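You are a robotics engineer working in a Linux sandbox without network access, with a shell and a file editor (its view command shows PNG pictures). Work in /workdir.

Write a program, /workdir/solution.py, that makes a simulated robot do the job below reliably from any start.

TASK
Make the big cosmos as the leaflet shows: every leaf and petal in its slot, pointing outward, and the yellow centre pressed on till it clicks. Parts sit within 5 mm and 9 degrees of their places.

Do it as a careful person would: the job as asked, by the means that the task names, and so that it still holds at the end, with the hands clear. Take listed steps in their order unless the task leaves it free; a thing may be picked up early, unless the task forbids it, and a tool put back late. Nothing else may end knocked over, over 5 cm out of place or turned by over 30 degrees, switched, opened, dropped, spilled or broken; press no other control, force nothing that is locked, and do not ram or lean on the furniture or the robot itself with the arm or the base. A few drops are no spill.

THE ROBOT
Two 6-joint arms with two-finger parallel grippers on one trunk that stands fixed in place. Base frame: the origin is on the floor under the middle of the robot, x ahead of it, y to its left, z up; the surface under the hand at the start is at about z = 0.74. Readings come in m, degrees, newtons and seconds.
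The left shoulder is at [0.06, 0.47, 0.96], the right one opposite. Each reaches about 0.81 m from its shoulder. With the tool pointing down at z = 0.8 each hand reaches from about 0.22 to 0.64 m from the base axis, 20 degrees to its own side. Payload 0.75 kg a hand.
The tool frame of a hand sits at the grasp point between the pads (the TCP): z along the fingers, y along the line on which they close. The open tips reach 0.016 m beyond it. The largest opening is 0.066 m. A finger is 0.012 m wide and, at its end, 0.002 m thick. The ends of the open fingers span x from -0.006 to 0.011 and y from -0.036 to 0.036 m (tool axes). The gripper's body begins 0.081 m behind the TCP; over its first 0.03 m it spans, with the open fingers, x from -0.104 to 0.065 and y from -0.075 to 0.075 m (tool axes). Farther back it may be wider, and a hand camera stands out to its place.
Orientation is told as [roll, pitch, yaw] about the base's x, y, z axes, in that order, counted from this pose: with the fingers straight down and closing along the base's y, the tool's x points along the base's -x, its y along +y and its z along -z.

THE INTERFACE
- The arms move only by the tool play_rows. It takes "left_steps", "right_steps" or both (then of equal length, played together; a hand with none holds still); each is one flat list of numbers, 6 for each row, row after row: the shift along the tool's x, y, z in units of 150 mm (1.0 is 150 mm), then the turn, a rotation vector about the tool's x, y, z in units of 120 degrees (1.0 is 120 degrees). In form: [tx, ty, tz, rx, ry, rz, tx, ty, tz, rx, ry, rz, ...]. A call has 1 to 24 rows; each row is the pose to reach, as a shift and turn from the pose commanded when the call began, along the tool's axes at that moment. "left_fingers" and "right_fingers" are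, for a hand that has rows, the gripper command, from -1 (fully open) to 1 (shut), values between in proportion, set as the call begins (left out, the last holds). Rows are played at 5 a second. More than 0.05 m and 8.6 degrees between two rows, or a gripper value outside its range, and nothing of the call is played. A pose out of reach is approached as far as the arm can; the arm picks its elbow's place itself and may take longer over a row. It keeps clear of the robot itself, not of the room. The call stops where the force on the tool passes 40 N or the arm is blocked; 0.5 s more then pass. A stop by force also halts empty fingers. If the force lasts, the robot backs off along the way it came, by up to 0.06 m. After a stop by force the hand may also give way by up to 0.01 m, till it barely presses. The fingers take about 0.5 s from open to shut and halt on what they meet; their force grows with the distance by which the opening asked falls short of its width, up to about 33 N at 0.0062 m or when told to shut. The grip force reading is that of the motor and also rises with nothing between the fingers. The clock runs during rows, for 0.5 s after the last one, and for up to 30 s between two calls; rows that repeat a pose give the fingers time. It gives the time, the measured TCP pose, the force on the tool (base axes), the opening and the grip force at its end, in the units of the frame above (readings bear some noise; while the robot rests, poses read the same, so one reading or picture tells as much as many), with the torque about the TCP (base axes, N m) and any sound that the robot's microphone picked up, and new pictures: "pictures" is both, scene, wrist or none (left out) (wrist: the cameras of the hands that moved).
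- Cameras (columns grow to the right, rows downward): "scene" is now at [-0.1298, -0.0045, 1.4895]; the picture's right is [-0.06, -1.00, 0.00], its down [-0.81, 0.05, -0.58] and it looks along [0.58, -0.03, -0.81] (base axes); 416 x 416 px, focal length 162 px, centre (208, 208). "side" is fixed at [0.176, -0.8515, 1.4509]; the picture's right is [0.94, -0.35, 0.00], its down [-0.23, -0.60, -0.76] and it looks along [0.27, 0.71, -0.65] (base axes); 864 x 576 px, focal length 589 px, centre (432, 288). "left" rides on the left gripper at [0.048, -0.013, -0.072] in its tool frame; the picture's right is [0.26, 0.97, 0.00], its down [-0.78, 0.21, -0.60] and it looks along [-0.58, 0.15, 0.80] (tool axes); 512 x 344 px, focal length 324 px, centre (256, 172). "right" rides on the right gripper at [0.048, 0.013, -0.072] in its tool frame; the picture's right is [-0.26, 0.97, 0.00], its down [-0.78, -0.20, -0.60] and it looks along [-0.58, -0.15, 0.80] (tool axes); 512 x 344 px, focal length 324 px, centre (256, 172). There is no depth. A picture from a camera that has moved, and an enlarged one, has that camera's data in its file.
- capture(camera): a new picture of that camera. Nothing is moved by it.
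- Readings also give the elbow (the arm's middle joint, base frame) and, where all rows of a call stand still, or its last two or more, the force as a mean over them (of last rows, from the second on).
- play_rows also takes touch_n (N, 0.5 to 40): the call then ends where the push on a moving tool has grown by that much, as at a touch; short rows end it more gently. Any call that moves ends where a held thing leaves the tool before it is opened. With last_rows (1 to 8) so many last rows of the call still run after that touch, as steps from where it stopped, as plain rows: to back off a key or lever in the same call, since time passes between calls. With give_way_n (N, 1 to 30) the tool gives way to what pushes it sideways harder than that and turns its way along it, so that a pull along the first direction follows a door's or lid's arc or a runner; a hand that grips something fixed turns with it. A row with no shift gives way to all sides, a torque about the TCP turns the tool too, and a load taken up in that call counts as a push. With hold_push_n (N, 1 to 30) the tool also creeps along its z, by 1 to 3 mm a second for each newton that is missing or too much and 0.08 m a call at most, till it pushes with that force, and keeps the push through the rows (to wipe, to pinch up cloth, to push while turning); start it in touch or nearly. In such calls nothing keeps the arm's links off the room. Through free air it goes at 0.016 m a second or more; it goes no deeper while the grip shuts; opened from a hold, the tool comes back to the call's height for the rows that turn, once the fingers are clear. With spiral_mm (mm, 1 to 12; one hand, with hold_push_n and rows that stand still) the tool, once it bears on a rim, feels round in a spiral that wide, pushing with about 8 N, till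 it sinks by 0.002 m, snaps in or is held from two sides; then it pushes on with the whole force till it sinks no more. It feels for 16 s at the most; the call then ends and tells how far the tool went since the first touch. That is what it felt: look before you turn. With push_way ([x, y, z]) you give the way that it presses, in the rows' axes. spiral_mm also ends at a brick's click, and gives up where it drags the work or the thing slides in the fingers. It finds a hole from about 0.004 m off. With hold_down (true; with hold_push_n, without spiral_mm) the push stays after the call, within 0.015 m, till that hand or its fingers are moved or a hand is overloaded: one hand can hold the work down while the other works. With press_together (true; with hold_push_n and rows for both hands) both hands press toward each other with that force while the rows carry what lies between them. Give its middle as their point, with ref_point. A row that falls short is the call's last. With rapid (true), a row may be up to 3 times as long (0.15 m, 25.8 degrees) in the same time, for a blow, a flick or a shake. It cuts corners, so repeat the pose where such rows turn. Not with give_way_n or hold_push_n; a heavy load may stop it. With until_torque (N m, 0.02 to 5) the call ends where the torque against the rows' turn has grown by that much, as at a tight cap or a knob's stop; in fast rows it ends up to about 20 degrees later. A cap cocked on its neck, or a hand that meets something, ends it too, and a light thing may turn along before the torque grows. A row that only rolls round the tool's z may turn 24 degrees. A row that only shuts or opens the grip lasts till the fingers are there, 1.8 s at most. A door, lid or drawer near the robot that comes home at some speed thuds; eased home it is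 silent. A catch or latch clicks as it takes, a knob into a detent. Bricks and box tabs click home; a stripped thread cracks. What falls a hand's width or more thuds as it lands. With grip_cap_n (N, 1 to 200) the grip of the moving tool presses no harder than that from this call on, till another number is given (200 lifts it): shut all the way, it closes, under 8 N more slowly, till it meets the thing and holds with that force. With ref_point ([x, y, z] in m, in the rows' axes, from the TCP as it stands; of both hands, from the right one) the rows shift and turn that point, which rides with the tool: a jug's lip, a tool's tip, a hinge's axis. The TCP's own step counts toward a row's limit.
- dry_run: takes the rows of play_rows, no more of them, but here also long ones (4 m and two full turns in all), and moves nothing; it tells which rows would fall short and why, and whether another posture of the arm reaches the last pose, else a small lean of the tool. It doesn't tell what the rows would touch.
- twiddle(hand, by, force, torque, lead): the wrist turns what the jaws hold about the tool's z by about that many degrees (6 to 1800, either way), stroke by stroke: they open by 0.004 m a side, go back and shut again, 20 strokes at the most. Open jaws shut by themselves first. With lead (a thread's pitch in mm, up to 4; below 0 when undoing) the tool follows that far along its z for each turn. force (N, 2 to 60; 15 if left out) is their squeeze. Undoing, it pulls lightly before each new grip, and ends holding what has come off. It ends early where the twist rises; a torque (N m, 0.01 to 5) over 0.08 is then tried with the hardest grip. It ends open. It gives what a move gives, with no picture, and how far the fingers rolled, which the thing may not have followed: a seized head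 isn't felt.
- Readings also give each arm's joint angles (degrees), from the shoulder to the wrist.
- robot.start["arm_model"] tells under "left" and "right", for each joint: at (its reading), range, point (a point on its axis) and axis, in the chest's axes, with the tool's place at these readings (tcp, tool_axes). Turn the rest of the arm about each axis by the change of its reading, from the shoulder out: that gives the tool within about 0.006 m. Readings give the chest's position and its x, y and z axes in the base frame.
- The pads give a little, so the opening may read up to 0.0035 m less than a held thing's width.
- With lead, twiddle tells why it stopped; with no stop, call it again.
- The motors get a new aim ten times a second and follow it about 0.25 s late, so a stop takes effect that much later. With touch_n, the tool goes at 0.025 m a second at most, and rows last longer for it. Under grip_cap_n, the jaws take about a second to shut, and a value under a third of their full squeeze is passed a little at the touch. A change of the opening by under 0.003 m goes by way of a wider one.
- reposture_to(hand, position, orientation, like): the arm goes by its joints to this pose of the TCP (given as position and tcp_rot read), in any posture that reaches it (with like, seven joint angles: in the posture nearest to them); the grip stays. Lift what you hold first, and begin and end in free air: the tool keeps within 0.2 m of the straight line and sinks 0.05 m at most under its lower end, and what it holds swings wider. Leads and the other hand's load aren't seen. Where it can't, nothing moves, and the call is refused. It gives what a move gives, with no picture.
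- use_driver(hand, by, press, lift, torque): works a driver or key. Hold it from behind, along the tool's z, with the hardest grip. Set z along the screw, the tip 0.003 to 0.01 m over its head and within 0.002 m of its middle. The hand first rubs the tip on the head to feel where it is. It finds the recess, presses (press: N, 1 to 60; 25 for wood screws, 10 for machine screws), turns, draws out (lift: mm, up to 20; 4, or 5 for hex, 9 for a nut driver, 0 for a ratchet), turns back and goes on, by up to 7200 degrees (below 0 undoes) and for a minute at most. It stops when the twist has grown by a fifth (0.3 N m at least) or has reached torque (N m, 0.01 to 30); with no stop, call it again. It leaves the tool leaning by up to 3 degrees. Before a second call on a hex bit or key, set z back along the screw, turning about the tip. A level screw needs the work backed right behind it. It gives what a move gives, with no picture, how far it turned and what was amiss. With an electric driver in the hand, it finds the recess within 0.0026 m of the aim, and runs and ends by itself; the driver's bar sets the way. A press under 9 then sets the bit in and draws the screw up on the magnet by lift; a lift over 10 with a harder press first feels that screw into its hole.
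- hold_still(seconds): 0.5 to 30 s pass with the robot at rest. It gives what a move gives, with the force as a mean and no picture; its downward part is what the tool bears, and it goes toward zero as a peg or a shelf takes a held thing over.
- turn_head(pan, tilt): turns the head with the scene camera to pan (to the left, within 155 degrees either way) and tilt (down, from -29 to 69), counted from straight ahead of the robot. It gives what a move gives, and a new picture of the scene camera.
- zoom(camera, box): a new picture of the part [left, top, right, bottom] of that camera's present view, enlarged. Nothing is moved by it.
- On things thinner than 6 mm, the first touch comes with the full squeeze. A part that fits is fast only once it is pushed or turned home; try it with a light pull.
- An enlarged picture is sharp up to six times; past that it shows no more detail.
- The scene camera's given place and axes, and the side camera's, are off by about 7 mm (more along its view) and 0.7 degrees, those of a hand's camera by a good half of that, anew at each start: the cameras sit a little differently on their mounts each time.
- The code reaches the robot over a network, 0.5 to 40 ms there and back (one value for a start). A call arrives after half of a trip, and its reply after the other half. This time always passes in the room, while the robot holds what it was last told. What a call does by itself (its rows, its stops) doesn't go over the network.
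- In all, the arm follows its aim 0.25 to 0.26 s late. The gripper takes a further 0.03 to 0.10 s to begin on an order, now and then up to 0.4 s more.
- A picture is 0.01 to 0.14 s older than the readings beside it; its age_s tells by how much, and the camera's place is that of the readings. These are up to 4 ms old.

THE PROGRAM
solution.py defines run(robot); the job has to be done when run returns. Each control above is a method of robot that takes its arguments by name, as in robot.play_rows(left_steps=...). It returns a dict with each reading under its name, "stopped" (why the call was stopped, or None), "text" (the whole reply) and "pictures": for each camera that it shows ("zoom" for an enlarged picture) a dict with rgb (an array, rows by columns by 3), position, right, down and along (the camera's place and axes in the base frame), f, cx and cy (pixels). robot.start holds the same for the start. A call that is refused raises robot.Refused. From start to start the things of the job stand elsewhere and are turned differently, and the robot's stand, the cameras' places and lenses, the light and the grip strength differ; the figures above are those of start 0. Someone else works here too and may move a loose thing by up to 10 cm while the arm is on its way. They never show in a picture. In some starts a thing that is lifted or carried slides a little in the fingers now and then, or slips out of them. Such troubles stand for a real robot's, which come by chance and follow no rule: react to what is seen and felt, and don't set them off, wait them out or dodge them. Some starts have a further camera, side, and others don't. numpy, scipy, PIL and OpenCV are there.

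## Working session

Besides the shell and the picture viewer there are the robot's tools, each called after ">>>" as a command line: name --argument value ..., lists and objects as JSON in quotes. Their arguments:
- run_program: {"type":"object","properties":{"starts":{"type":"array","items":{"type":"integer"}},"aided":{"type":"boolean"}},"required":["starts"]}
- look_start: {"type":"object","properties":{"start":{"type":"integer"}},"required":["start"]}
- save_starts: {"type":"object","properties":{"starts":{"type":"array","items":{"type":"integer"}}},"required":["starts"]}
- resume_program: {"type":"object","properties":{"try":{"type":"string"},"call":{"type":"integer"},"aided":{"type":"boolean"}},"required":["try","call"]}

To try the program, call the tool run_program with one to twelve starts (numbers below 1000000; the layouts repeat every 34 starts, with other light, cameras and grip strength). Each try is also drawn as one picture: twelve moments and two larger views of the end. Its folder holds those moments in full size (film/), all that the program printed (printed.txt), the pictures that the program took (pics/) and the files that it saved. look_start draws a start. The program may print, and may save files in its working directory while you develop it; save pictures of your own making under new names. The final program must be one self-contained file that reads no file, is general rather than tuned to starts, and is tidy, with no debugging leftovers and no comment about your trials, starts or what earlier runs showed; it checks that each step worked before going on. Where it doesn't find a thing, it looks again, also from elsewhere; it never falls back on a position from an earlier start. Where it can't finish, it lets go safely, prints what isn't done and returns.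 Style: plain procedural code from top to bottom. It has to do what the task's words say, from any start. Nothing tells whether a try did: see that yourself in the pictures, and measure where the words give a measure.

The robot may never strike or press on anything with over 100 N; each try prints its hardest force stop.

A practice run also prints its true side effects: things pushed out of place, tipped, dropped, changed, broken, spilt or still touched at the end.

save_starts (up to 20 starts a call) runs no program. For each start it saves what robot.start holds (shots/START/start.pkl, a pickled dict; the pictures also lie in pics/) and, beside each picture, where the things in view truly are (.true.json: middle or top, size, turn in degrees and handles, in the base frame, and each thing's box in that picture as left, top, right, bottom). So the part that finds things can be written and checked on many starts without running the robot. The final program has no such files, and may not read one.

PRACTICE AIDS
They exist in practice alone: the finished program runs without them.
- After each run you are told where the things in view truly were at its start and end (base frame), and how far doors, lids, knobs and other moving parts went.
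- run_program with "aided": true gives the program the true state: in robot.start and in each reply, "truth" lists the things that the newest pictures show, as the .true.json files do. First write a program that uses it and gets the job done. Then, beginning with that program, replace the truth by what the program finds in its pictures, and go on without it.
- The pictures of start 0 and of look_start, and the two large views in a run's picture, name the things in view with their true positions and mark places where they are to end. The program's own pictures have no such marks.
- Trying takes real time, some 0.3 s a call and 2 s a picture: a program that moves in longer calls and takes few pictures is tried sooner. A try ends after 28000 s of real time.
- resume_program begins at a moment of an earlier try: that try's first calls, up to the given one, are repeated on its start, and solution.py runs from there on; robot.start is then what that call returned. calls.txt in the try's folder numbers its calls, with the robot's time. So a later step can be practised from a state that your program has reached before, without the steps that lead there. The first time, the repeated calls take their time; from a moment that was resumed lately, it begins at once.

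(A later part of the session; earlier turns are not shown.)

```bash
cd /workdir && cat src/c_vision.py
```

```text
# ---------------------------------------------------------------- pictures

def soft(x):
    return 0.5 + 0.5 * np.tanh(x)


def tint_of(rgb):
    """A camera's colour cast, from a picture that shows mostly the grey table."""
    pixels = np.log(rgb[::3, ::3].reshape(-1, 3) + 6.0)
    pixels, tint = pixels[pixels.mean(1) > 4.1], np.zeros(3)
    for spread in (0.35, 0.15, 0.08):
        tint = np.median(pixels[np.ptp(pixels - tint, axis=1) < spread], axis=0)
    return tint - tint.mean()


def make_view(picture, tint):
    """A picture with its camera's pose, and its colours as logarithms relative to the grey table."""
    u, _, v = np.linalg.svd(np.c_[picture["right"], picture["down"], picture["along"]])
    T = shift(*picture["position"])
    T[:3, :3] = u @ v
    rgb = cv2.GaussianBlur(picture["rgb"].astype("f4"), (0, 0), 0.7)
    log = (np.log(rgb + 6) - tint).astype("f4")
    light = log.mean(2)
    table = np.median(np.r_[light[(np.ptp(log, axis=2) < 0.08) & (light > 4.1)], np.full(300, 5.0)])
    return Record(T=T, f=picture["f"], centre=np.array([picture["cx"], picture["cy"]]), rgb=rgb,
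                  red=log[..., 0] - log[..., 1], blue=log[..., 2] - log[..., 1], light=light - np.float32(table),
                  clear=np.ones_like(light), colours={}, masked={}, tool=None)


def project(view, points):
    q = (points - view.T[:3, 3]) @ view.T[:3, :3]
    return q[..., :2] / np.maximum(q[..., 2:], 0.01) * view.f + view.centre


def cast(view, pixels, z):
    """Where the rays of these pixels meet the height z."""
    rays = np.c_[(pixels - view.centre) / view.f, np.ones(len(pixels))] @ view.T[:3, :3].T
    return view.T[:3, 3] + rays * ((z - view.T[2, 3]) / np.minimum(rays[:, 2], -0.05))[:, None]


def sample(image, pixels, outside=0.0):
    flat = (pixels.reshape(-1, 2) - 0.5).astype("f4")
    count = len(flat)
    flat = np.vstack([flat, np.zeros((-count % 1024 + 1024, 2), "f4")]).reshape(-1, 1024, 2)
    out = cv2.remap(image, flat, None, cv2.INTER_LINEAR, borderMode=cv2.BORDER_CONSTANT, borderValue=(outside,) * 3)
    return out.reshape(-1, *image.shape[2:])[:count].reshape(pixels.shape[:-1] + image.shape[2:])


def blot(view, image, pieces, margin):
    """A copy of the image with these convex pieces blacked out, and a margin (pixels) round them."""
    image = image.copy()
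    for piece in pieces:
        hull = cv2.convexHull(np.clip(project(view, piece), -9000, 9000).astype("i4"))
        cv2.fillConvexPoly(image, hull, 0)
        cv2.polylines(image, [hull], True, 0, 2 * margin + 1)
    return image


def hide(view, pieces, margin=1):
    """The view with all that these pieces cover marked as telling nothing."""
    return Record(**{**vars(view), "clear": blot(view, view.clear, pieces, margin), "masked": {}})


def in_sight(view, points):
    return sample(view.clear, project(view, points)) > 0.7


def wide_blur(image):
    small = cv2.resize(image.astype("f4"), None, fx=1 / 8, fy=1 / 8, interpolation=cv2.INTER_AREA)
    return cv2.resize(cv2.GaussianBlur(small, (0, 0), 4), image.shape[::-1])


def colour(view, name):
    """How well each pixel fits a material, from 0 to 1."""
    if name not in view.colours:
        red, blue, light = view.red, view.blue, view.light
        if name == "large":
            fit = soft((red - 0.19) / 0.04) * soft((blue - 0.1 * red + 0.07) / 0.05) * soft((light + 1.5) / 0.2)
        elif name == "leaf":
            fit = soft((-red - 0.14) / 0.05) * soft((-blue - 0.2) / 0.08)
        elif name == "disc":
            fit = soft((0.13 - abs(red + 0.2)) / 0.03) * soft((-blue - 0.25) / 0.06) * soft((light + 0.85) / 0.1)
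        elif name == "stem":
            fit = colour(view, "leaf") * soft((-light - 0.75) / 0.15)
        elif name == "wood":
            fit = soft((red - 0.12) / 0.04) * soft((-blue - 0.2) / 0.05) * soft((blue + 1.0) / 0.1)
        elif name == "centre":
            fit = soft((red - 0.14) / 0.05) * soft((0.55 - red) / 0.05) * soft((-blue - 0.95) / 0.15)
        elif name == "pale":
            fit = soft((0.11 - abs(red)) / 0.03) * soft((-blue - 0.17) / 0.05) * soft((blue + 0.75) / 0.1)
        elif name == "grey":
            fit = soft((0.1 - abs(red)) / 0.03) * soft((0.11 - abs(blue)) / 0.03) * soft((light + 1.0) / 0.1)
        elif name == "cream":
            fit = soft((red - blue - 0.1) / 0.02) * soft((0.26 - red + blue) / 0.02) * soft((light + 0.8) / 0.1)
        elif name == "light":
            fit = np.clip(light, -1.5, 0)
        else:
            ground = np.zeros_like(light)
            for _ in range(2):
                table = colour(view, "grey") * (light < ground + 0.2)
                ground = wide_blur(table * light) / (wide_blur(table) + 0.02)
            fit = soft((light - ground - 0.17) / 0.06) * soft((0.12 - abs(red)) / 0.03) * soft((blue + 0.6) / 0.1)
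        view.colours[name] = fit.astype("f4")
    return view.colours[name]


def share(view, name, poses, points):
    """For each pose, the share of these points that shows a material. Hidden points count for little."""
    if name not in view.masked:
        view.masked[name] = np.dstack([colour(view, name) * view.clear, view.clear])
    fit, seen = np.moveaxis(sample(view.masked[name], project(view, carry(poses, points))).mean(-2), -1, 0)
    return fit / (0.25 + 0.75 * seen)


# ---------------------------------------------------------------- fitting a shape to a picture

def spread_of(mm, degrees):
    return np.r_[np.broadcast_to(mm, 3) * MM, np.broadcast_to(degrees, 3) * DEG]


def polish(score, T, spread, rounds=7, count=160):
    """Climb score(poses) from the pose T by ever smaller random steps."""
    for k in range(rounds):
        steps = RANDOM.normal(size=(count, 6)) * spread * 0.72 ** k
        steps[0] = 0
        poses = nudged(T, steps)
        scores = score(poses)
        T = poses[scores.argmax()]
    return T, float(scores.max())


def find_edges(view, points, tangents, reach):
    """For each point, the strongest edge across its tangent within reach (pixels)."""
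    def change(values):
        step = values[:, 8:] - values[:, :-8]
        return np.nan_to_num(norm(step - 0.7 * step.mean(-1, keepdims=True)))

    at = project(view, points)
    along = project(view, points + 1e-4 * tangents) - at
    normal = along[:, ::-1] * [1, -1] / (norm(along)[:, None] + 1e-12)
    steps = np.arange(-4 * np.ceil(reach) - 12, 4 * np.ceil(reach) + 13) / 4
    across = at[:, None] + normal[:, None] * steps[:, None]
    profile = sample(view.rgb, across, np.nan)
    strength, steps, rows = change(np.log(profile + 8)), steps[4:-4], np.arange(len(at))
    peak = (strength[:, 5:-5] >= strength[:, 6:-4]) & (strength[:, 5:-5] >= strength[:, 4:-6])
    peak &= sample(view.clear, across[:, 9:-9]) > 0.7
    best = (peak * np.sqrt(strength[:, 5:-5]) * np.exp(-0.5 * (steps[5:-5] / reach) ** 2)).argmax(1) + 5
    near = best[:, None] + np.arange(-5, 6)
    slope = change(profile)[rows[:, None], near]
    weight = np.maximum(slope - 0.75 * slope.max(1, keepdims=True), 0) + 1e-9
    offset = (weight * steps[near]).sum(1) / weight.sum(1)
    found = peak[rows, best - 5] & (strength[rows, best] > 0.035) & np.isfinite(profile).all((1, 2))
    return at + normal * offset[:, None], normal, found


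def fit_edges(views, edges, T, spread, reaches):
    """Move the pose T till its edges(eye) lie on edges of the pictures.

    spread tells how far it may move along and about its own axes, reaches how far (mm) each round looks.
    Gives the pose and the share of the edge points in sight that were met.
    """
    prior, met = T, 0.0
    for reach in reaches:
        matches = []
        for view in views:
            points, tangents = edges((inv(T) @ view.T)[:3, 3])
            seen = in_sight(view, carry(T, points))
            if seen.any():
                points, tangents = points[seen], tangents[seen] @ T[:3, :3].T
                pixels = np.clip(reach * MM * view.f / np.median(norm(carry(T, points) - view.T[:3, 3])), 1.5, 60)
                matches.append((view, points, *find_edges(view, carry(T, points), tangents, pixels), pixels / 3))
        if not matches:
            return T, 0.0
        for _ in range(3):
            tries = T @ nudged(np.eye(4), np.vstack([np.zeros(6), 1e-5 * np.eye(6)]))
            miss = np.hstack([((project(view, carry(tries, points)) - target) * normal).sum(-1) / noise + 1e3 * ~found
                              for view, points, target, normal, found, noise in matches])
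            slope = (miss[1:] - miss[0]) / 1e-5
            weight = (miss[0] < 500) / (1 + miss[0] ** 2) ** 1.5
            pull = np.diag(1 / spread ** 2)
            step = np.linalg.solve((slope * weight) @ slope.T + pull,
                                   pull @ gap(np.eye(4), inv(T) @ prior) - (slope * weight) @ miss[0])
            T = T @ nudged(np.eye(4), step)
        met = float((abs(miss[0]) < 1.5).sum() / max(miss.shape[1], 25))
    return T, met


# ---------------------------------------------------------------- finding the parts

STALK = {"large": "large", "small": "pale", "leaf": "stem"}


def part_score(view, kind, poses):
    """How well the colours of the picture fit a part at each of these poses (about 1 at best)."""
    blade = share(view, kind, poses, INSIDE[kind]) - 0.8 * share(view, kind, poses, AROUND[kind])
    if kind == "centre":
        return blade - share(view, "small", poses, rings((21, 9), count=24))
    collar, beside = box((0,), (-3, 3), (18, 23, 28)), box((0,), (-10, 10), (8, 16, 24))
    stalk = share(view, STALK[kind], poses, collar) - share(view, STALK[kind], poses, beside)
    return 0.75 * blade + 0.25 * stalk + 0.1 * share(view, "wood", poses, collar - [0, 0, 15 * MM])


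def on_ground(kind, poses, level=TABLE):
    """The poses raised or lowered till the part touches that level."""
    lowest = carry(poses, BODY[kind])[..., 2].min(-1)
    return shift(0, 0, level - lowest) @ poses


def resting_poses(kind, tumbled):
    """How a part rests: upright in a rack, lying flat or partly on a rack, or after a fall on its back or side."""
    if kind == "centre":
        return shift(0, 0, TABLE + np.array([0, RACK_H]))
    tilts = np.array([4 * DEG, *(LYING[kind] + np.array([0, -13, 12, 0]) * DEG)])
    poses = shift(0, 0, TABLE + np.array([6, 2, 2, 21, 22]) * MM) @ turn("y", tilts)
    fallen = [turn("y", np.pi + 0.65 * LYING[kind]), *(turn("y", 0.3) @ turn("x", np.array([65, -65]) * DEG))]
    return np.concatenate([poses, on_ground(kind, np.array(fallen))]) if tumbled else poses


def find_parts(view, kind, most, tumbled, near=None, within=np.inf):
    """The poses that fit a part of this kind best, with their scores. What one explains is wiped for the next."""
    view = Record(**{**vars(view), "colours": {**view.colours, kind: colour(view, kind)}, "masked": {}})
    pixels = np.argwhere((colour(view, kind) * view.clear)[::2, ::2] > 0.6)[:, ::-1] * 2 + 0.5
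    spins = turn("z", np.arange(0, 360, 360 if kind == "centre" else 15) * DEG)
    middle, poses = shift(*MIDDLE[kind]), []
    for rest in resting_poses(kind, tumbled) @ middle:
        places = np.unique(np.round(cast(view, pixels, rest[2, 3])[:, :2] / 0.008), axis=0) * 0.008
        keep = (places[:, 0] > 0.2) & (places[:, 0] < 0.8) & (abs(places[:, 1]) < 0.72)
        places = places[keep if near is None else norm(places - near[:2]) < within]
        poses.append((shift(places[:, :1], places[:, 1:]) @ spins @ shift(*-rest[:2, 3]) @ rest).reshape(-1, 4, 4))
    poses, found = np.concatenate(poses), []

    def score(T):
        return part_score(view, kind, T @ inv(middle)) - 0.04 * (T[:, 2, 2] < 0.45)

    scores = np.hstack([score(chunk) for chunk in np.array_split(poses, len(poses) // 8000 + 1)])
    while len(found) < most and scores.max(initial=0) > 0.3:
        distance = norm((poses - poses[scores.argmax()])[:, :3, 3])
        left, tries = np.where(distance < 0.035, scores, -1), []
        while len(tries) < 6 and left.max() > max(0.25, scores.max() - 0.3):
            first = poses[left.argmax()]
            T, fit = polish(score, first, spread_of((3, 3, 1), 0 if kind == "centre" else (3, 3, 7)))
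            T, met = fit_part([view], kind, T @ inv(middle), spread_of(2, 3), (2.5, 1.5, 0.8))
            tries.append((T, 0.7 * fit + 0.3 * met))
            left[norm((poses - first)[:, :3, 0]) < 0.4] = -1
        found.append(max(tries, key=lambda t: t[1]))
        view.colours[kind], view.masked = blot(view, colour(view, kind), pieces_at(kind, found[-1][0]), 2), {}
        around = (distance < 0.09) & (scores > 0.25)
        scores[around] = np.minimum(scores[around], score(poses[around]))
        scores[distance < 0.01] = -1
    return sorted(found, key=lambda t: -t[1])


def fit_part(views, kind, T, spread, reaches=(3, 2, 1.2, 0.8, 0.6), with_tab=True):
    def edges(eye):
        points, tangents = part_edges(kind, eye + pivot[:3, 3], with_tab)
        return points - pivot[:3, 3], tangents

    pivot = np.eye(4) if kind == "centre" else HEAD
    T, met = fit_edges(views, edges, T @ pivot, spread * (np.repeat([1, 0.3], 3) if kind == "centre" else 1), reaches)
    return T @ inv(pivot), met


# ---------------------------------------------------------------- finding the stand

def empty_slots(filled, kinds=("leaf", "large", "small")):
    return np.concatenate([SLOTS[kind][~filled[kind]] for kind in kinds])


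def stand_edges(filled, eye):
    toward = np.arctan2(eye[1], eye[0])
    outlines = [slot_edges(empty_slots(filled)), arc(DISC_R, 0, np.arange(0, 360, 6) * DEG),
                arc(BASE_R, BASE_TOP, toward + np.arange(0, 360, 6) * DEG),
                arc(BOSS_R, BASE_TOP, toward + np.arange(-60, 61, 20) * DEG)]
    for radius, low, high, count in ((BOSS_R, 3 * MM, BOSS_H - 2 * MM, 5), (PEG_R, BOSS_H + 2 * MM, PEG_H - 3 * MM, 5),
                                     (BOSS_R, BASE_TOP + 2 * MM, -40 * MM, 12)):
        tangent = np.arccos(min(radius / norm(eye[:2]), 1))
        outlines.append(segments([((radius * np.cos(a), radius * np.sin(a), low),
                                   (radius * np.cos(a), radius * np.sin(a), high), count)
                                  for a in (toward - tangent, toward + tangent)]))
    points, tangents = (np.vstack(part) for part in zip(*outlines))
    through = points + (eye - points) * (points[:, 2:] + DISC_H / 2) / (points[:, 2:] - eye[2])
    under_disc = (points[:, 2] < -MM) & (norm(through[:, :2]) < DISC_R + 12 * MM)
    near_rim = (norm(points[:, :2]) > BASE_R - MM) & (points[:, :2] @ eye[:2] > BASE_R ** 2)
    seen = ~under_disc & ~near_rim & ((points[:, 2] < -MM) | (eye[2] > 0.01))
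    return points[seen], tangents[seen]


def fit_stand(views, T, filled, spread, reaches):
    views = [hide(view, seated_pieces(T, filled), int(view.f / 150)) for view in views]
    return fit_edges(views, lambda eye: stand_edges(filled, eye), T, spread, reaches)


def disc_score(view, poses):
    return (share(view, "disc", poses, rings((35, 0), (51, 0), (51, -14), count=24))
            - share(view, "disc", poses, rings((63, -7), count=24)))


def stand_score(view, poses, filled):
    """How well the picture fits the disc, its empty slots and the petals in the others."""
    def at(slots, points):
        return carry(slots, points).reshape(-1, 3)

    score = disc_score(view, poses)
    for kind in RIMS:
        empty, seats = SLOTS[kind][~filled[kind]], SEATS[kind][filled[kind]]
        if len(empty):
            score += 0.1 * len(empty) * (share(view, "light", poses, at(empty, box((0,), (-9, 9), (0,))))
                                         - share(view, "light", poses, at(empty, box((0,), (-4, 0, 4), (0,)))))
        if len(seats):
            score += 0.12 * len(seats) * (share(view, kind, poses, at(seats, INSIDE[kind][::3]))
                                          - share(view, kind, poses, at(seats, AROUND[kind][::3])))
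    return score


def track_stand(view, T, filled):
    """The stand's pose and score, looking only near the pose T."""
    return max((polish(lambda poses: stand_score(view, poses, filled), T, spread_of(mm, (1.5, 1.5, 2.5)), 8, 250)
                for mm in (3, 8)), key=lambda t: t[1])


def find_stand(view, filled):
    """The stand's pose and score, looking everywhere."""
    pixels = np.argwhere(colour(view, "disc")[::2, ::2] > 0.6)[:, ::-1] * 2 + 0.5
    places = np.unique(np.round(cast(view, pixels, TABLE + STAND_H)[:, :2] / 0.004), axis=0) * 0.004
    places = places[(places[:, 0] > 0.2) & (places[:, 0] < 0.8)]
    if not len(places):
        return None, 0.0
    poses = shift(*places.T, TABLE + STAND_H)
    rough = disc_score(view, poses) + filled["large"].mean() * share(view, "large", poses, rings((100, 28)))
    x, y, yaw = grid(np.arange(-3, 4) * 3 * MM, np.arange(-3, 4) * 3 * MM, np.arange(0, 360, 3) * DEG)
    poses = poses[rough.argmax()] @ shift(x, y) @ turn("z", yaw)
    scores, tries = stand_score(view, poses, filled), []
    for _ in range(6):
        tries.append(polish(lambda T: stand_score(view, T, filled), poses[scores.argmax()], spread_of(2, 1.5)))
        scores[np.cos(yaw - yaw[scores.argmax()]) > 0.95] = -9
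    return max(tries, key=lambda t: t[1])
```

```bash
cd /workdir && cat src/d_motion.py src/e_world.py
```

```text
# ---------------------------------------------------------------- moving the arms

REACH = 0.601
SAFE_HEIGHT = 0.94
SAG = np.array([0, -0.8, 0.8, 0, -1.2, 0]) * DEG  # how far the aim lies from a joint that only bears its load
DRAG = np.array([0.17, 0.68, 0.47, 0.17, 0.22, 0.25]) * DEG  # how much farther to keep it moving against friction


def told(arm):
    roll, pitch, yaw = np.array(arm.reply[arm.name + "_tcp_rot"]) * DEG
    return shift(*arm.reply[arm.name + "_position"]) @ turn("z", yaw) @ turn("y", pitch) @ turn("x", roll) @ DOWN


def twisted(arm, T, sign=1):
    """The pose T turned about the TCP by what the wrist's joints are off, or back."""
    out = tool_for(arm, joints_for(arm, T) + sign * arm.twist)
    out[..., :3, 3] = T[..., :3, 3]
    return out


def reading(arm):
    return twisted(arm, told(arm))


def opening_of(arm):
    return arm.reply[arm.name + "_opening"]


def make_arm(robot, name):
    """An arm, with its camera's place mended by how the fingers show in its picture."""
    side, picture = 1 if name == "left" else -1, robot.start["pictures"][name]
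    arm = Record(robot=robot, name=name, side=side, shoulder=np.array([0.06, 0.47 * side, 0.96]), reply=robot.start,
                 sag=SAG, twist=np.zeros(6), tuned=False, offset=np.zeros(3), tint=tint_of(picture["rgb"]),
                 kind=None, held=None, stand=None, parked=False)
    arm.aim = shift(*told(arm)[:3, 3]) @ DOWN
    view = make_view(picture, arm.tint)
    given = view.T = inv(told(arm)) @ view.T
    view.rgb = np.clip(view.rgb.mean(2), 35, 110)[..., None].repeat(3, 2)
    tool, _ = fit_edges([view], lambda eye: finger_edges(opening_of(arm)), np.eye(4), spread_of(3, 0.3),
                        (9, 8, 5, 3, 1.5, 1, 0.6, 0.6))
    arm.mount = inv(tool) @ given
    return arm


def line(A, B, stride, degrees=6):
    step = gap(A, B)
    count = int(max(norm(step[:3]) / stride, norm(step[3:]) / (degrees * DEG))) + 1
    return list(nudged(A, np.outer(np.arange(1, count + 1) / count, step)))


def find_aim(arm):
    """After the robot has changed the motors' aim by itself, take it to be where the tool rests."""
    arm.aim = tool_for(arm, joints_for(arm, told(arm)) + arm.sag * (not arm.reply["stopped"]))


def play(arm, aims, opening=None):
    """Aim the motors at these poses in turn. Any stop is trouble."""
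    fingers = {} if opening is None else {arm.name + "_fingers": float(np.clip(1 - opening / 0.033, -1, 1))}
    arm.parked = False
    while aims:
        aims = [row for A, B in zip([arm.aim, *aims], aims) for row in line(A, B, 0.049, 8.5)]
        rows = [gap(np.eye(4), inv(arm.aim) @ T) / np.repeat([0.15, 120 * DEG], 3) for T in aims[:24]]
        arm.reply = arm.robot.play_rows(**{arm.name + "_steps": np.ravel(rows).tolist()}, **fingers)
        arm.aim, aims = aims[len(rows) - 1], aims[24:]
        if arm.reply["stopped"] or "out of reach" in arm.reply["text"]:
            find_aim(arm)
        if arm.reply["stopped"]:
            raise Trouble(f"the {arm.name} arm was stopped: {arm.reply['stopped']}")


def grip(arm, opening):
    play(arm, [arm.aim] * 2, opening)
    return opening_of(arm)


def drive(arm, path, gain=0.0, opening=None):
    """Take the joints through these angles against sag and friction, and learn that share of what they miss."""
    start = joints_for(arm, told(arm))
    moving = (abs(path - start) > 0.07 * DEG).any(0)
    path = np.where(moving, path, start)
    aims = path + arm.sag + DRAG * np.sign(np.diff([start, *path], axis=0))
    play(arm, list(tool_for(arm, aims)), opening)
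    if gain and "out of reach" not in arm.reply["text"]:
        sag = arm.sag + gain * (path[-1] - joints_for(arm, told(arm)))
        arm.sag = np.clip(sag, SAG - DEG, SAG + DEG)
        arm.aim = tool_for(arm, joints_for(arm, arm.aim) + arm.sag - sag)  # the rest is no sag but a drifted aim


def within_reach(arm, T):
    """What the motors must read for the pose T, leaned about the fingertips as far as the arm's length asks for."""
    T = twisted(arm, T, -1)
    for _ in range(4):
        wrist = wrist_of(arm, T)
        axis = np.cross(T[:3, 2], wrist / norm(wrist))
        excess = max(norm(wrist) - REACH, 0)
        T = nudged(T @ shift(*PAD), np.r_[0, 0, 0, axis * excess / 0.217 / max(axis @ axis, 0.1)]) @ shift(*-PAD)
    return T


def glide(arm, T, gain=0.0, stride=0.02, opening=None):
    """Go straight to T. Gives how far off the fingertips are."""
    drive(arm, joints_for(arm, np.array(line(told(arm), within_reach(arm, T), stride))), gain, opening)
    return norm((reading(arm) - T)[:3] @ np.r_[PAD, 1])


def relax(arm):
    """Stop pressing, without moving."""
    drive(arm, joints_for(arm, told(arm))[None])


def sink_onto(arm, point, target, beyond):
    """Take a point of the tool through a target just under it, and that far beyond.

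    The large joints move only in jerks, so the wrist takes aim first and then the shoulder alone moves.
    """
    for _ in range(6):
        q = joints_for(arm, told(arm))
        places = carry(twisted(arm, tool_for(arm, q + 1e-4 * np.eye(6)[[1, 3, 4]])), point[None])[:, 0]
        here = carry(twisted(arm, tool_for(arm, q)), point[None])[0]
        slopes = (places - here).T / 1e-4
        shoulder, roll, bend = np.clip(np.linalg.solve(slopes, target - here), -4 * DEG, 4 * DEG)
        if norm(slopes[:, 1:] @ [roll, bend]) < 0.6 * MM:
            break
        drive(arm, q + [[0, 0, 0, roll, bend, -roll * np.cos(q[4])]], 0.5)
    step = np.eye(6)[1] * (shoulder - beyond / slopes[2, 0])
    drive(arm, joints_for(arm, told(arm)) + np.outer([0.5, 1], step))


def travel(arm, T, height=SAFE_HEIGHT, opening=None):
    """Go up, across with the hand and its load above that height, and down to T."""
    ends = np.stack([told(arm), within_reach(arm, T)])
    wrists, q = wrist_of(arm, ends), joints_for(arm, ends)
    share = np.linspace(0, 1, 120)[:, None]
    waist, radius, z = (np.c_[q[:, 0], norm(wrists[:, :2]), wrists[:, 2]].T @ np.c_[1 - share, share].T)
    last = (1 - share) * q[0, 3:] + share * q[1, 3:]

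    def poses(waist, radius, z, last):
        radius = np.minimum(radius, np.sqrt(max(REACH, *norm(wrists)) ** 2 - z ** 2))
        return tool_at(arm, np.c_[radius * np.cos(waist), radius * np.sin(waist), z], last)

    points = np.vstack([HAND, box((3,), (-36, 36), (17,))] + ([carry(arm.held, BODY[arm.kind])] if arm.kind else []))
    lowest = carry(poses(waist, radius, z, last), points)[..., 2].min(1)
    high = poses(waist, radius, z + np.maximum(height - lowest, 0), last)
    rows = [ends[0]]
    for leg in (high[:1], high, ends[1:]):
        for pose, following in zip(leg, [*leg[1:], None]):
            step = None if following is None else gap(rows[-1], following)
            if step is None or norm(step[:3]) > 0.04 or norm(step[3:]) > 7.8 * DEG:
                rows += line(rows[-1], pose, 0.042, 8) if norm(gap(rows[-1], pose)) > 1e-4 else []
    last_row = rows.pop()
    rows += [nudged(last_row, 0.2 * gap(last_row, rows[-1])), last_row] if rows else [last_row]
    drive(arm, joints_for(arm, np.array(rows)), 0.7, opening)
    if norm((told(arm) - ends[1])[:3, 3]) > 0.04:
        raise Trouble(f"the {arm.name} arm did not get where it was sent")


def look(arm, point=None, half=None):
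    """A view from the hand's camera, enlarged to show that far (half) round a point if one is given."""
    if point is None:
        picture = arm.robot.capture(camera=arm.name)["pictures"][arm.name]
    else:
        lens = arm.robot.start["pictures"][arm.name]
        camera = Record(T=reading(arm) @ arm.mount, f=lens["f"], centre=np.array([lens["cx"], lens["cy"]]))
        size = np.array(lens["rgb"].shape[1::-1]) / 2
        reach = size * np.clip(half * camera.f / norm(point - camera.T[:3, 3]) / size[1], 1 / 6, 1)
        middle = np.clip(project(camera, point), reach, 2 * size - reach)
        picture = arm.robot.zoom(camera=arm.name, box=np.r_[middle - reach, middle + reach].tolist())["pictures"]["zoom"]
    view = make_view(picture, arm.tint)
    view.tool = reading(arm)
    view.T = view.tool @ arm.mount
    fingers = [carry(view.tool, (FINGER + [0, opening_of(arm) / 2, 0]) * [1, side, 1]) for side in (1, -1)]
    return hide(view, fingers, int(view.f / 130))


def park(arm):
    if not arm.parked:
        travel(arm, shift(*arm.shoulder) @ turn("z", 40 * DEG * arm.side) @ shift(0.3, 0, 0.03) @ DOWN)
        arm.parked = True


# ---------------------------------------------------------------- a map of the table

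CELL, CORNER = 4 * MM, np.array([0.1, -0.92])
CELLS = CORNER + CELL * np.moveaxis(np.mgrid[:220, :460], 0, -1)
BARE, RACK, OTHER, VOID = range(4)
BEAM_X, BEAM_H = 0.16, 0.18  # the robot's own beam that carries its arms


def at_cells(image, points):
    index = np.clip(np.rint((points[..., :2] - CORNER) / CELL).astype(int), 0, np.array(image.shape) - 1)
    return image[index[..., 0], index[..., 1]]


def piled(heights, pieces):
    """The map of heights with these convex pieces added."""
    layer = np.zeros_like(heights)
    for piece in sorted(pieces, key=lambda piece: piece[:, 2].max()):
        corners = np.rint((piece[:, 1::-1] - CORNER[::-1]) / CELL).astype("i4")
        cv2.fillConvexPoly(layer, cv2.convexHull(corners), float(piece[:, 2].max()))
    return np.maximum(heights, layer)


def label_cells(view, before):
    """What stands on each cell, the job's things aside. Hidden cells stay as before, or are like their neighbours."""
    def from_above(image, z, outside):
        return sample(image.astype("f4"), project(view, np.dstack([CELLS, z + 0 * CELLS[..., 0]])), outside) > 0.5

    table = np.maximum(colour(view, "grey") * (1 - colour(view, "small")), colour(view, "cream"))
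    labels = np.argmax([table, colour(view, "wood"), 0.4 + 0 * table], 0)
    nearest = ndimage.distance_transform_edt(view.clear < 0.5, (4, 1), return_distances=False, return_indices=True)
    labels = labels[tuple(nearest)]
    other = from_above(ndimage.uniform_filter((labels == OTHER).astype("f4"), 11) > 0.55, TABLE, 1)
    blobs = ndimage.label(ndimage.binary_dilation(other, iterations=2))[0]
    other |= ndimage.binary_closing(other & (blobs == blobs[-1, 0]) & (CELLS[..., 0] > 0.55), np.ones((25, 25)))
    cells = np.where(from_above(labels == RACK, TABLE, 0) & from_above(labels == RACK, TABLE + RACK_H, 0), RACK, BARE)
    cells[other] = OTHER
    begun = np.cumsum(from_above((labels == BARE) & (view.light > -0.6), TABLE, 0), 0) > 1
    cells[np.arange(len(cells))[:, None] < ndimage.median_filter(begun.argmax(0), 75) - 1] = VOID
    if before is not None:
        seen = from_above(view.clear, TABLE, 1) & from_above(view.clear, TABLE + RACK_H, 1)
        cells = np.where(seen, cells, before)
    return cells


def heights_of(cells):
    """Racks have a known height. Other things may rise like a leaning sign, as high as their shadow allows."""
    row = np.arange(len(cells))[:, None]
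    front = row - np.maximum.accumulate(np.where(cells == OTHER, 0, row))
    back = np.minimum.accumulate(np.where(cells == OTHER, 999, row)[::-1])[::-1] - row
    other = np.minimum(0.01 + CELL * np.minimum(1.9 * front, 1.2 * back), 0.22)
    beam = CELLS[..., 0] < BEAM_X
    return (TABLE + np.select([beam, cells == RACK, cells == OTHER], [BEAM_H, RACK_H, other])).astype("f4")


# ---------------------------------------------------------------- taking stock

def scene_view(job):
    """The work area from the head, stitched from four enlarged pictures."""
    if job.boxes is None:
        lens = make_view(job.robot.turn_head(pan=0, tilt=50)["pictures"]["scene"], 0)
        top, bottom = project(lens, np.array([[0.9, 0, TABLE], [0.24, 0, TABLE]]))[:, 1].astype(int).tolist()
        lefts = (int(lens.centre[0]) + (bottom - top) * np.arange(-2, 2)).tolist()
        job.boxes = [[left, top, left + bottom - top, bottom] for left in lefts]
    tiles = [job.robot.zoom(camera="scene", box=part)["pictures"]["zoom"] for part in job.boxes]
    strips = [tile["rgb"].astype("f4") + 1 for tile in tiles]
    gains = np.cumprod([1] + [np.median(a[:, -2:] / b[:, :2]) for a, b in zip(strips, strips[1:])])
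    rgb = np.hstack([strip * gain / gains[2] for strip, gain in zip(strips, gains)])
    return make_view({**tiles[0], "rgb": rgb}, tint_of(np.hstack(strips[1:3])[:, strips[0].shape[1] // 2:]))


def upright(stand):
    return shift(*stand[:2, 3], TABLE + STAND_H) @ turn("z", heading(stand))


def stand_pieces(stand, filled):
    return [carry(stand, piece) for piece in (STEM, DISC)] + seated_pieces(stand, filled)


def place_of(part):
    return carry(part.pose, MIDDLE[part.kind][None])[0]


def wanted(job, kind):
    """How many parts of this kind should still lie about."""
    return int((~job.filled[kind]).sum()) - sum(arm.kind == kind for arm in job.arms)


def take_stock(job, view):
    """Find the stand, the loose parts and all else in a view of the whole work area."""
    stand, score = find_stand(view, job.filled)
    if job.stand is not None:
        still, still_score = track_stand(view, job.stand, job.filled)
        stand, score = (still, still_score) if still_score > score - 0.05 else (stand, score)
    if score < 0.5:
        raise Trouble("the stand is not in sight")
    stand = fit_stand([view], stand, job.filled, spread_of(4, 1.5), (2, 1.2, 0.8))[0]
    job.stand = upright(shift(*cast(view, project(view, stand[None, :3, 3]), TABLE + STAND_H)[0] - stand[:3, 3]) @ stand)
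    view, parts = hide(view, stand_pieces(stand, job.filled), 3), []
    for kind in SLOTS:
        found = [Record(kind=kind, pose=T, score=score)
                 for T, score in find_parts(view, kind, wanted(job, kind) + 2, job.tumbled)]
        hidden = [part for part in job.parts
                  if part.kind == kind and in_sight(view, carry(part.pose, INSIDE[kind])).mean() < 0.6]
        parts += best_parts(job, kind, found + hidden)
    view = hide(view, [carry(stand, BASE)] + [piece for p in parts for piece in pieces_at(p.kind, p.pose)], 4)
    job.parts, job.cells = parts, label_cells(view, job.cells)
    job.fixed = heights_of(job.cells)
    for part in parts:
        part.pose = settled(job, part.kind, part.pose, view.T[:3, 3])


def settled(job, kind, T, eye):
    """The pose T slid along the line of sight till the part rests on the table or a rack, or stands in a slot."""
    ray = (T[:3, 3] - eye) / (T[2, 3] - eye[2])
    in_slot = nudged(T, ray * (TABLE + RACK_H - DEPTH - T[2, 3]))
    if kind != "centre" and T[2, 2] > np.cos(12 * DEG) and at_cells(job.cells, in_slot[:3, 3]) == RACK:
        return in_slot
    poses = nudged(T, np.outer(np.arange(-40, 41) * MM, ray))
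    points = carry(poses, BODY[kind])
    floor = TABLE + RACK_H * at_cells(ndimage.binary_erosion(job.cells == RACK, iterations=2), points)
    return poses[((points[..., 2] - floor).min(1) > 0).argmax()]


def best_parts(job, kind, candidates):
    """The likeliest of these, without doubles and without what a closer look has shown to be something else."""
    chosen = []
    for part in sorted(candidates, key=lambda part: -part.score):
        taken = [place_of(other) for other in chosen + job.ghosts if other.kind == kind]
        if part.score > 0.33 and all(norm(place - place_of(part)) > 0.022 for place in taken):
            chosen.append(part)
    return chosen[:max(wanted(job, kind), 0)]
```

```bash
cd /workdir && cat src/f_plan.py
```

```text
# ---------------------------------------------------------------- ways to hold a part

def grip_pose(lean, x, z, flipped=0):
    """The tool with its fingertips at (x, 0, z) of a part, leaning toward the part's x. Degrees and mm."""
    return (shift(np.asarray(x) * MM, 0, np.asarray(z) * MM) @ turn("y", np.asarray(lean) * DEG)
            @ turn("z", np.pi * np.asarray(flipped)) @ DOWN @ shift(*-PAD))


def grips_for(kind):
    """Tool poses in the part's frame, with the opening to come with and a cost for the less sure ones."""
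    if kind == "centre":
        about, lean = grid(np.arange(0, 360, 30), (30, 15, 0, -15, -27, -35, -43, -52))
        poses = turn("z", about * DEG) @ grip_pose(lean, -4 * np.sin(lean * DEG), 4)
        return Record(poses=poses, opening=np.full(len(poses), 0.056), cost=abs(lean) / 300)
    lean, flipped = grid((14, 0, -14, -24, -34, -48, -62, -78, -95, -115, -140, -165, -190, -215, -235, -250), (0, 1))
    x = np.interp(lean, (-250, -180, -90, -60, -35, -12), (-3, 0, 3.5, 1, -1.5, -2.5))
    z = np.interp(lean, (-250, -180, -90, -35), (10, 16, 18, 20))
    poses = grip_pose(lean, x, z, flipped)
    opening, cost = np.where(lean > -10, 0.04, 0.026), 0.25 * (lean > -10) + 0.1 * (lean < -40) + 0.1 * flipped
    if kind == "leaf":
        poses = np.concatenate([poses, grip_pose((5, 12, 20), 33, 37, 1)])
        opening, cost = np.r_[opening, [0.056] * 3], np.r_[cost, [0] * 3]
    return Record(poses=poses, opening=opening, cost=cost)


GRIPS = {kind: grips_for(kind) for kind in SLOTS}
LEAF_LOOK = 0.034  # a held leaf hides its slot unless it is this far out


def fit_to_insert(kind, G):
    """Whether a part can be put into its slot with the tool at G in the part's frame."""
    x, y, z = np.moveaxis((G @ shift(*PAD))[..., :3, 3], -1, 0) / MM
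    lean = np.arctan2(-G[..., 0, 2], -G[..., 2, 2]) / DEG
    if kind == "centre":
        return (G[..., 2, 2] < -np.cos(36 * DEG)) & (z > -1) & (z < 10)
    if kind == "leaf":
        return (G[..., 1, 1] < -0.97) & (lean > -8) & (lean < 30) & (x > 22)
    return (G[..., 1, 1] > 0.97) & (lean > -43) & (lean < -5) & (z > DEPTH / MM + 1.5) & (z < 27) & (abs(x + 2) < 6)


# ---------------------------------------------------------------- what the arms can take

def ground_of(job, stand=None, filled=None, without=None):
    """Heights of all on the table, fine and widened; the stand counts only if its pose is given."""
    pieces = [piece for part in job.parts if part is not without for piece in pieces_at(part.kind, part.pose)]
    if stand is not None:
        pieces += [carry(stand, BASE)] + stand_pieces(stand, job.filled if filled is None else filled)
    fine = piled(job.fixed, pieces)
    return Record(fine=fine, wide=cv2.dilate(fine, cv2.getStructuringElement(cv2.MORPH_ELLIPSE, (7, 7))))


def clearance(heights, points):
    return (points[..., 2] - at_cells(heights, points)).min(-1)


def strain(arm, ground, T, opening=0.026, reach=0.595):
    """How hard each of these tool poses is to take, from 0 up; infinite where it can't be."""
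    shape, T = T.shape[:-2], T.reshape(-1, 4, 4)
    opening = np.broadcast_to(opening, shape).reshape(-1, 1, 1)
    length = norm(wrist_of(arm, T))
    cost = np.full(len(T), np.inf)
    ok = np.flatnonzero((length < reach) & (length > 0.27) & (T[:, 2, 2] < -0.3))
    ok = ok[reachable(arm, T[ok])]
    for ok in np.array_split(ok, len(ok) // 5000 + 1):
        tips = mirrored(FINGERTIP) + np.repeat([[0, 0.5, 0], [0, -0.5, 0]], len(FINGERTIP), 0) * opening[ok]
        room = np.minimum(clearance(ground.fine, carry(T[ok], tips)) + 8 * MM,
                          clearance(ground.wide, carry(T[ok], HAND)) - 3 * MM)
        cost[ok] = np.where(room > 0, 0.4 * np.clip(1 - room / 0.012, 0, 1) + 0.15 * (1 + T[ok, 2, 2])
                            + 0.3 * np.clip(1 - (reach - length[ok]) / 0.045, 0, 1) ** 2, np.inf)
    return cost.reshape(shape)


def insert_strain(arm, ground, kind, seats, grips):
    """The strain for each seat and each grip."""
    cost = np.max([strain(arm, ground, seats[..., None, :, :] @ shift(out, 0, 0.012) @ grips, reach=0.588)
                   for out in ((0, LEAF_LOOK) if kind == "leaf" else (0,))], 0)
    free = clearance(ground.fine, carry(seats, BODY[kind])) > 3 * MM
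    return np.where(fit_to_insert(kind, grips) & free[..., None], cost, np.inf)


def viewing_pose(job, arm, point, like, distance):
    """A tool pose, turned much like the given one, from which the hand's camera has a free view of the point."""
    about, lean, off = grid(np.arange(0, 360, 15), (-35, -20, -5, 10, 25), (20, 28, 38))
    poses = turn("z", about * DEG) @ turn("y", lean * DEG) @ DOWN
    rays = (poses @ turn("y", -off * DEG))[:, :3, 2]
    poses[:, :3, 3] = point - distance * rays - poses[:, :3, :3] @ arm.mount[:3, 3]
    ground = ground_of(job, job.stand)
    sight = clearance(ground.wide, point - rays[:, None] * np.linspace(0.07, distance, 15)[:, None])
    costs = (strain(arm, ground, raised(poses, -0.015), 0.066) + 1.5 * rays[:, 2] + 2 * (sight < 0)
             + 0.2 * norm(joints_for(arm, poses)[:, 3:] - joints_for(arm, like)[3:]) + abs(off - 28) / 100)
    if np.isfinite(costs.min()):
        return poses[costs.argmin()]
    if distance > 0.5:
        raise Trouble("there is no place to look from")
    return viewing_pose(job, arm, point, like, distance + 0.05)


# ---------------------------------------------------------------- places to set a part down

def free_spots(job, kind, ground):
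    """Poses in which a part can lie safely on the table or a rack, clear of all else."""
    x, y, yaw = grid(np.arange(0.3, 0.66, 0.025), np.arange(-0.5, 0.5, 0.025),
                     np.arange(0, 360, 360 if kind == "centre" else 30) * DEG)
    poses = shift(x, y) @ turn("z", yaw)
    level = np.select([ndimage.binary_erosion(job.cells == label, iterations=4) for label in (BARE, RACK)],
                      [TABLE, TABLE + RACK_H], np.nan)
    level[ndimage.binary_dilation(job.cells == VOID, iterations=10)] = np.nan
    span = 0.0 if kind == "centre" else norm(RIMS[kind][-1])
    near, far = (at_cells(level, (poses @ shift(along))[:, :3, 3]) for along in (0, span))
    ok = np.isfinite(near + far) & (far >= near)
    tilt = LYING[kind] - np.arcsin((far - near)[ok] / (span or 1))
    poses = shift(0, 0, near[ok] + HALF_X * np.sin(tilt)) @ poses[ok] @ turn("y", tilt)
    loose = np.where(ground.wide > cv2.dilate(job.fixed, np.ones((7, 7))) + MM, ground.wide, 0)
    points = carry(poses, BODY[kind])
    return poses[(clearance(ground.fine, points) > -5 * MM) & (clearance(loose, points) > 0.2)]


def release_poses(kind, spots):
    """For each spot the poses to let a part go in, and their costs. It may tip over its blade's end to lie down."""
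    if kind == "centre":
        return spots[:, None], np.zeros(1)
    more = np.array([0, 20 * DEG, 72 * DEG - LYING[kind], 82 * DEG - LYING[kind]])
    tip = shift(*RIMS[kind][-1])
    return spots[:, None] @ tip @ turn("y", more) @ inv(tip), np.array([0, 0.2, 0.5, 0.7])


def routes(job, kind, stand, filled, ground):
    """What it takes to get a part into the stand: for each arm and grip, and from each free spot.

    stand and filled tell how things will be by then, ground how they are now. Setting a part down costs 1.
    """
    grips, later = GRIPS[kind], ground_of(job, stand, filled)
    spots = free_spots(job, kind, later)
    spots = spots[~in_the_way(ndimage.minimum_filter(swept(job, stand), 7), carry(spots, BODY[kind]))]
    releases, risks = release_poses(kind, spots)
    seats = stand @ SEATS[kind][~job.filled[kind]]
    direct = np.array([insert_strain(arm, ground_of(job), kind, seats, grips.poses).min(0) for arm in job.arms])
    if kind != phase_of(job):
        direct = np.minimum(direct, np.where(fit_to_insert(kind, grips.poses), 1.2, np.inf))
    take = np.array([strain(arm, later, spots[:, None] @ grips.poses, grips.opening) + grips.cost
                     for arm in job.arms])
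    put = np.array([(strain(arm, ground, releases[:, :, None] @ grips.poses) + risks[:, None]).min(1)
                    for arm in job.arms])
    onward = direct
    for _ in range(2):
        value = (take + onward[:, None]).min((0, 2))
        aside = 1 + (put + value[:, None]).min(1, initial=np.inf)
        onward = np.minimum(direct, aside)
    return Record(direct=direct, aside=aside, spots=spots, value=value)


def choose_spot(job, arm, route):
    """Where to let go of the held part so that it is easiest to go on with."""
    releases, risks = release_poses(arm.kind, route.spots)
    G = inv(arm.held)
    if arm.kind == "centre":
        releases, risks = releases @ turn("z", np.arange(0, 360, 30) * DEG), 0
    costs = strain(arm, ground_of(job, job.stand), releases @ G) + risks + np.minimum(route.value, 9)[:, None]
    if not np.isfinite(costs).any():
        raise Trouble("there is no room to set the part down")
    spot, way = np.unravel_index(costs.argmin(), costs.shape)
    return releases[spot, way], route.spots[spot]


def choose_seat(job, arm):
    """The slot for the held part: of those within easy reach the hardest, and none over a part still to be taken."""
    kind, G = arm.kind, inv(arm.held)
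    index = np.flatnonzero(~job.filled[kind])
    spins = turn("z", np.arange(0, 360, 15 if kind == "centre" else 360) * DEG)
    seats = (job.stand @ SEATS[kind][index])[:, None] @ spins
    costs = insert_strain(arm, ground_of(job), kind, seats, G[None])[..., 0]
    if kind != "centre":
        grips = GRIPS[kind].poses[fit_to_insert(kind, GRIPS[kind].poses)]
        ways = sum(np.isfinite(insert_strain(other, ground_of(job), kind, seats, grips)).sum(-1) for other in job.arms)
        costs += 0.12 * ways + 0.3 * job.misses[kind][index, None]
        for part in job.parts:
            costs += 0.5 * (norm((seats @ shift(0.06))[..., :2, 3] - part.pose[:2, 3]) < 0.12)
    if not np.isfinite(costs).any():
        return None
    slot, spin = np.unravel_index(costs.argmin(), costs.shape)
    return index[slot], spins[spin]


# ---------------------------------------------------------------- which part next, and how

def pick_options(job, part, ground):
    """Tool poses in the part's frame for each grip, square to it or askew, and each arm's cost for them."""
    grips = GRIPS[part.kind]
    if part.kind == "centre":
        yaw = roll = np.zeros(1)
    elif part.pose[2, 2] > np.cos(10 * DEG):
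        yaw, roll = grid((0, -8, 8), (0,))
    else:
        yaw, roll = grid((0, -12, 12, -25, 25, -40, 40), (0, -10, 10, -20, 20, -32, 32))
    tips = (part.pose @ grips.poses @ shift(*PAD))[:, :3, 3]
    about = shift(*tips.T) @ turn("z", heading(part.pose))
    poses = (about @ (turn("z", yaw * DEG) @ turn("x", roll * DEG))[:, None] @ inv(about)) @ part.pose @ grips.poses
    opening = np.minimum(grips.opening + 0.3 * MM * (abs(yaw) + abs(roll))[:, None], 0.066)
    askew = (abs(yaw) + 1.5 * abs(roll))[:, None]
    cost = grips.cost + askew / 70 + np.where((grips.opening > 0.05) & (askew > 16), np.inf, 0)
    costs = np.array([strain(arm, ground, poses, opening) + cost for arm in job.arms])
    return inv(part.pose) @ poses, opening, costs


def choose_pick(job, parts, onward):
    """The best way to take one of these parts, where onward(kind) tells what each arm and grip costs thereafter."""
    picks = []
    for part in parts:
        poses, opening, costs = pick_options(job, part, ground_of(job, job.stand, without=part))
        costs = costs + onward(part.kind)[:, None] + failures(job, part)[:, None] + 1 - part.score
        side, askew, grip = np.unravel_index(costs.argmin(), costs.shape)
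        picks.append(Record(part=part, arm=job.arms[side], grip=grip, pose=poses[askew, grip],
                            opening=opening[askew, grip], cost=costs.min()))
    return min((pick for pick in picks if np.isfinite(pick.cost)), key=lambda pick: pick.cost, default=None)


def failures(job, part):
    """A cost for each arm and grip that has already failed on this part."""
    costs = np.zeros((2, len(GRIPS[part.kind].cost)))
    for pick in job.failed:
        if pick.part.kind == part.kind and norm(place_of(pick.part) - place_of(part)) < 0.03:
            costs += 0.3
            costs[int(pick.arm.side < 0), pick.grip] += 0.5
    return costs


def phase_of(job):
    return next((kind for kind in SLOTS if not job.filled[kind].all()), None)


def with_crown(job):
    """The slots that will be filled while the present kind of part is being taken."""
    return {kind: filled | (kind == "large" == phase_of(job)) for kind, filled in job.filled.items()}


def hemmed_in(job, part, stand):
    """Whether a part can't be taken with ease once the stand is there and has its large petals."""
    if phase_of(job) == "leaf" or norm(part.pose[:2, 3] - stand[:2, 3]) > 0.3:
        return False
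    now, later = (pick_options(job, part, ground)[2].min() for ground in
                  (ground_of(job, without=part), ground_of(job, stand, with_crown(job), part)))
    return later > max(now + 0.3, 0.8)


# ---------------------------------------------------------------- where the stand is best worked on

def stand_points(filled):
    return np.vstack([rings((82, -121), count=24)] + [carry(SEATS[kind][filled[kind]], BODY[kind][8::2]).reshape(-1, 3)
                                                      for kind in ("leaf", "large")]) - [0, 0, 3 * MM]


def slide_path(start, goals, count=12):
    """The stand's poses along a straight way to each of these goals."""
    yaw = (heading(goals) - heading(start) + np.pi) % (2 * np.pi) - np.pi
    along = np.linspace(0, 1, count + 1)[1:]
    way = (goals - start)[..., None, :2, 3] * along[:, None]
    return shift(way[..., 0], way[..., 1]) @ start @ turn("z", yaw[..., None] * along)


def swept(job, goal):
    """For each cell, how high a thing may be there if the stand is to slide to the goal."""
    ceiling = np.full_like(job.fixed, 9)
    if goal is not job.stand:
        path = slide_path(job.stand, goal, 20)
        leaves = (path[:, None] @ SEATS["leaf"][job.filled["leaf"]]).reshape(-1, 4, 4)
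        ceiling[piled(0 * job.fixed, carry(leaves, BODY["leaf"])) > 0] = TABLE + 0.04
        ceiling[piled(0 * job.fixed, carry(path, rings((84, 0)))) > 0] = 0
    return ceiling


def in_the_way(ceiling, points):
    return (points[..., 2] > at_cells(ceiling, points)).any(-1)


def stand_grips(job, goal):
    """The best arm and tool pose, in the stand's frame, for sliding it by its boss to the goal."""
    about, lean = grid(np.arange(0, 360, 10), (30, 15, 0, -12, -25, -35, -45, -55))
    grips = turn("z", about * DEG) @ grip_pose(lean, -4 * np.sin(lean * DEG), 5)
    alone = piled(np.zeros_like(job.fixed), seated_pieces(job.stand, job.filled))
    fits = clearance(alone, carry(job.stand @ grips, np.vstack([HAND, mirrored(FINGERTIP + [0, 0.013, 0])]))) > 0
    poses = np.concatenate([job.stand[None], slide_path(job.stand, goal)])[:, None] @ grips
    ground = ground_of(job)
    costs = np.array([np.where(fits & (abs(np.diff(joints_for(arm, poses), axis=0)) < 1).all((0, 2)),
                               strain(arm, ground, poses).max(0), np.inf) for arm in job.arms])
    side, grip = np.unravel_index(costs.argmin(), costs.shape)
    return (job.arms[side], grips[grip]) if np.isfinite(costs.min()) else None


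def goal_costs(job, goals, stuck):
    """For each place of the stand, about how many extra moves the rest of the job would take from there."""
    now, ground = phase_of(job), ground_of(job)
    points = carry(slide_path(job.stand, goals), stand_points(job.filled))
    brink = at_cells(ndimage.distance_transform_edt(job.cells != VOID) * CELL, goals[:, :3, 3])
    costs = 1.5 * np.clip(1 - brink / 0.17, 0, 1)
    for part, is_stuck in zip(job.parts, stuck):
        shape = cv2.dilate(piled(0 * job.fixed, pieces_at(part.kind, part.pose)), np.ones((3, 3)))
        blocks = (clearance(shape, points).min(1) < 0) & (norm(goals - job.stand).sum(-1) > 0)
        distance = norm(goals[:, :2, 3] - part.pose[:2, 3])
        if is_stuck:
            costs += 8 * blocks + (6 if part.kind == now else 2) * np.clip((0.24 - distance) / 0.1, 0, 1)
        else:
            costs += blocks | (distance < (0.11 if now == "leaf" or part.kind == "large" else 0.18))
    for kind in SLOTS:
        if not job.filled[kind].all():
            cost = phase_cost(job, kind, goals, ground)
            costs += cost if kind == now else 0.5 * np.minimum(cost, 1.5)
    return costs


def choose_goal(job, must_move):
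    """Where to slide the stand for the parts now due; None if it may as well stay."""
    stuck = [np.isinf(pick_options(job, part, ground_of(job, job.stand, without=part))[2].min()) for part in job.parts]
    goals, costs = job.stand[None], goal_costs(job, job.stand[None], stuck) + 9 * must_move
    around = nudged(job.stand, [-0.09, 0, 0])
    for count, spread in ((3000, spread_of((170, 150, 0), (0, 0, 180))), (400, spread_of((20, 20, 0), (0, 0, 25)))):
        tries = nudged(around, RANDOM.uniform(-spread, spread, (count, 6)))
        room = clearance(np.where(job.cells == VOID, TABLE + 0.01, job.fixed - 5 * MM),
                         carry(slide_path(job.stand, tries), stand_points(job.filled)))
        tries = tries[room[:, 1:].min(1) > 0]
        effort = 0.7 + 2 * norm((tries - job.stand)[:, :2, 3]) + 0.1 * norm((tries - job.stand)[:, :2, 0])
        goals, costs = np.concatenate([goals, tries]), np.r_[costs, effort + goal_costs(job, tries, stuck)]
        best = next(k for k in costs.argsort() if k == 0 or stand_grips(job, goals[k]))
        around = goals[best]
    return goals[best] if best else None


def phase_cost(job, kind, goals, ground):
    """For each place of the stand, about how many extra moves the parts of this kind would take."""
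    grips = GRIPS[kind].poses[fit_to_insert(kind, GRIPS[kind].poses)][::5 if kind == "centre" else 1]
    seats = goals[:, None] @ SEATS[kind][~job.filled[kind]]
    costs = np.array([insert_strain(arm, ground, kind, seats, grips) for arm in job.arms])
    parts = [part for part in job.parts if part.kind == kind]
    near = np.array([[norm(part.pose[:2, 3] - arm.shoulder[:2]) < 0.64 for arm in job.arms] for part in parts])
    near = near.reshape(-1, 2)
    only, slots = (near & ~near[:, ::-1]).sum(0), (costs.min(-1) < 0.3).sum(-1)
    return (np.maximum(only[:, None] - slots, 0).sum(0) + np.minimum(costs.min((0, 3)), 2.5).sum(-1)
            + 0.3 * np.minimum(costs.min(0), 0.6).mean(-1).sum(-1))


# ---------------------------------------------------------------- the next step

def route_for(job, kind):
    stand = job.stand if job.goal is None else job.goal
    return routes(job, kind, stand, with_crown(job), ground_of(job, job.stand))


def next_pick(job):
    """The part to take next: first those in the way, then those that are due. None if the stand is to be moved."""
    def onward(kind):
        if kind not in known:
            route = route_for(job, kind)
            due = kind == phase_of(job) and job.goal is None
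            known[kind] = np.minimum(route.direct, route.aside) if due else route.aside
        return known[kind]

    known, kind = {}, phase_of(job)
    if job.goal is None and job.placed_for != kind:
        job.goal = choose_goal(job, False)
        job.placed_for = kind if job.goal is None else None
    stand = job.stand if job.goal is None else job.goal
    ceiling = swept(job, stand)
    blocking = [part for part in job.parts if in_the_way(ceiling, carry(part.pose, BODY[part.kind]))]
    pick = choose_pick(job, blocking + [part for part in job.parts if hemmed_in(job, part, stand)], onward)
    if pick is None and blocking:
        job.goal = None
        raise Trouble("a part blocks the stand's way")
    if pick is None and job.goal is None:
        pick = choose_pick(job, [part for part in job.parts if part.kind == kind], onward)
        if pick is None:
            job.goal = choose_goal(job, True)
            raise Trouble(f"no {kind} part can be taken as things stand")
    return pick
```

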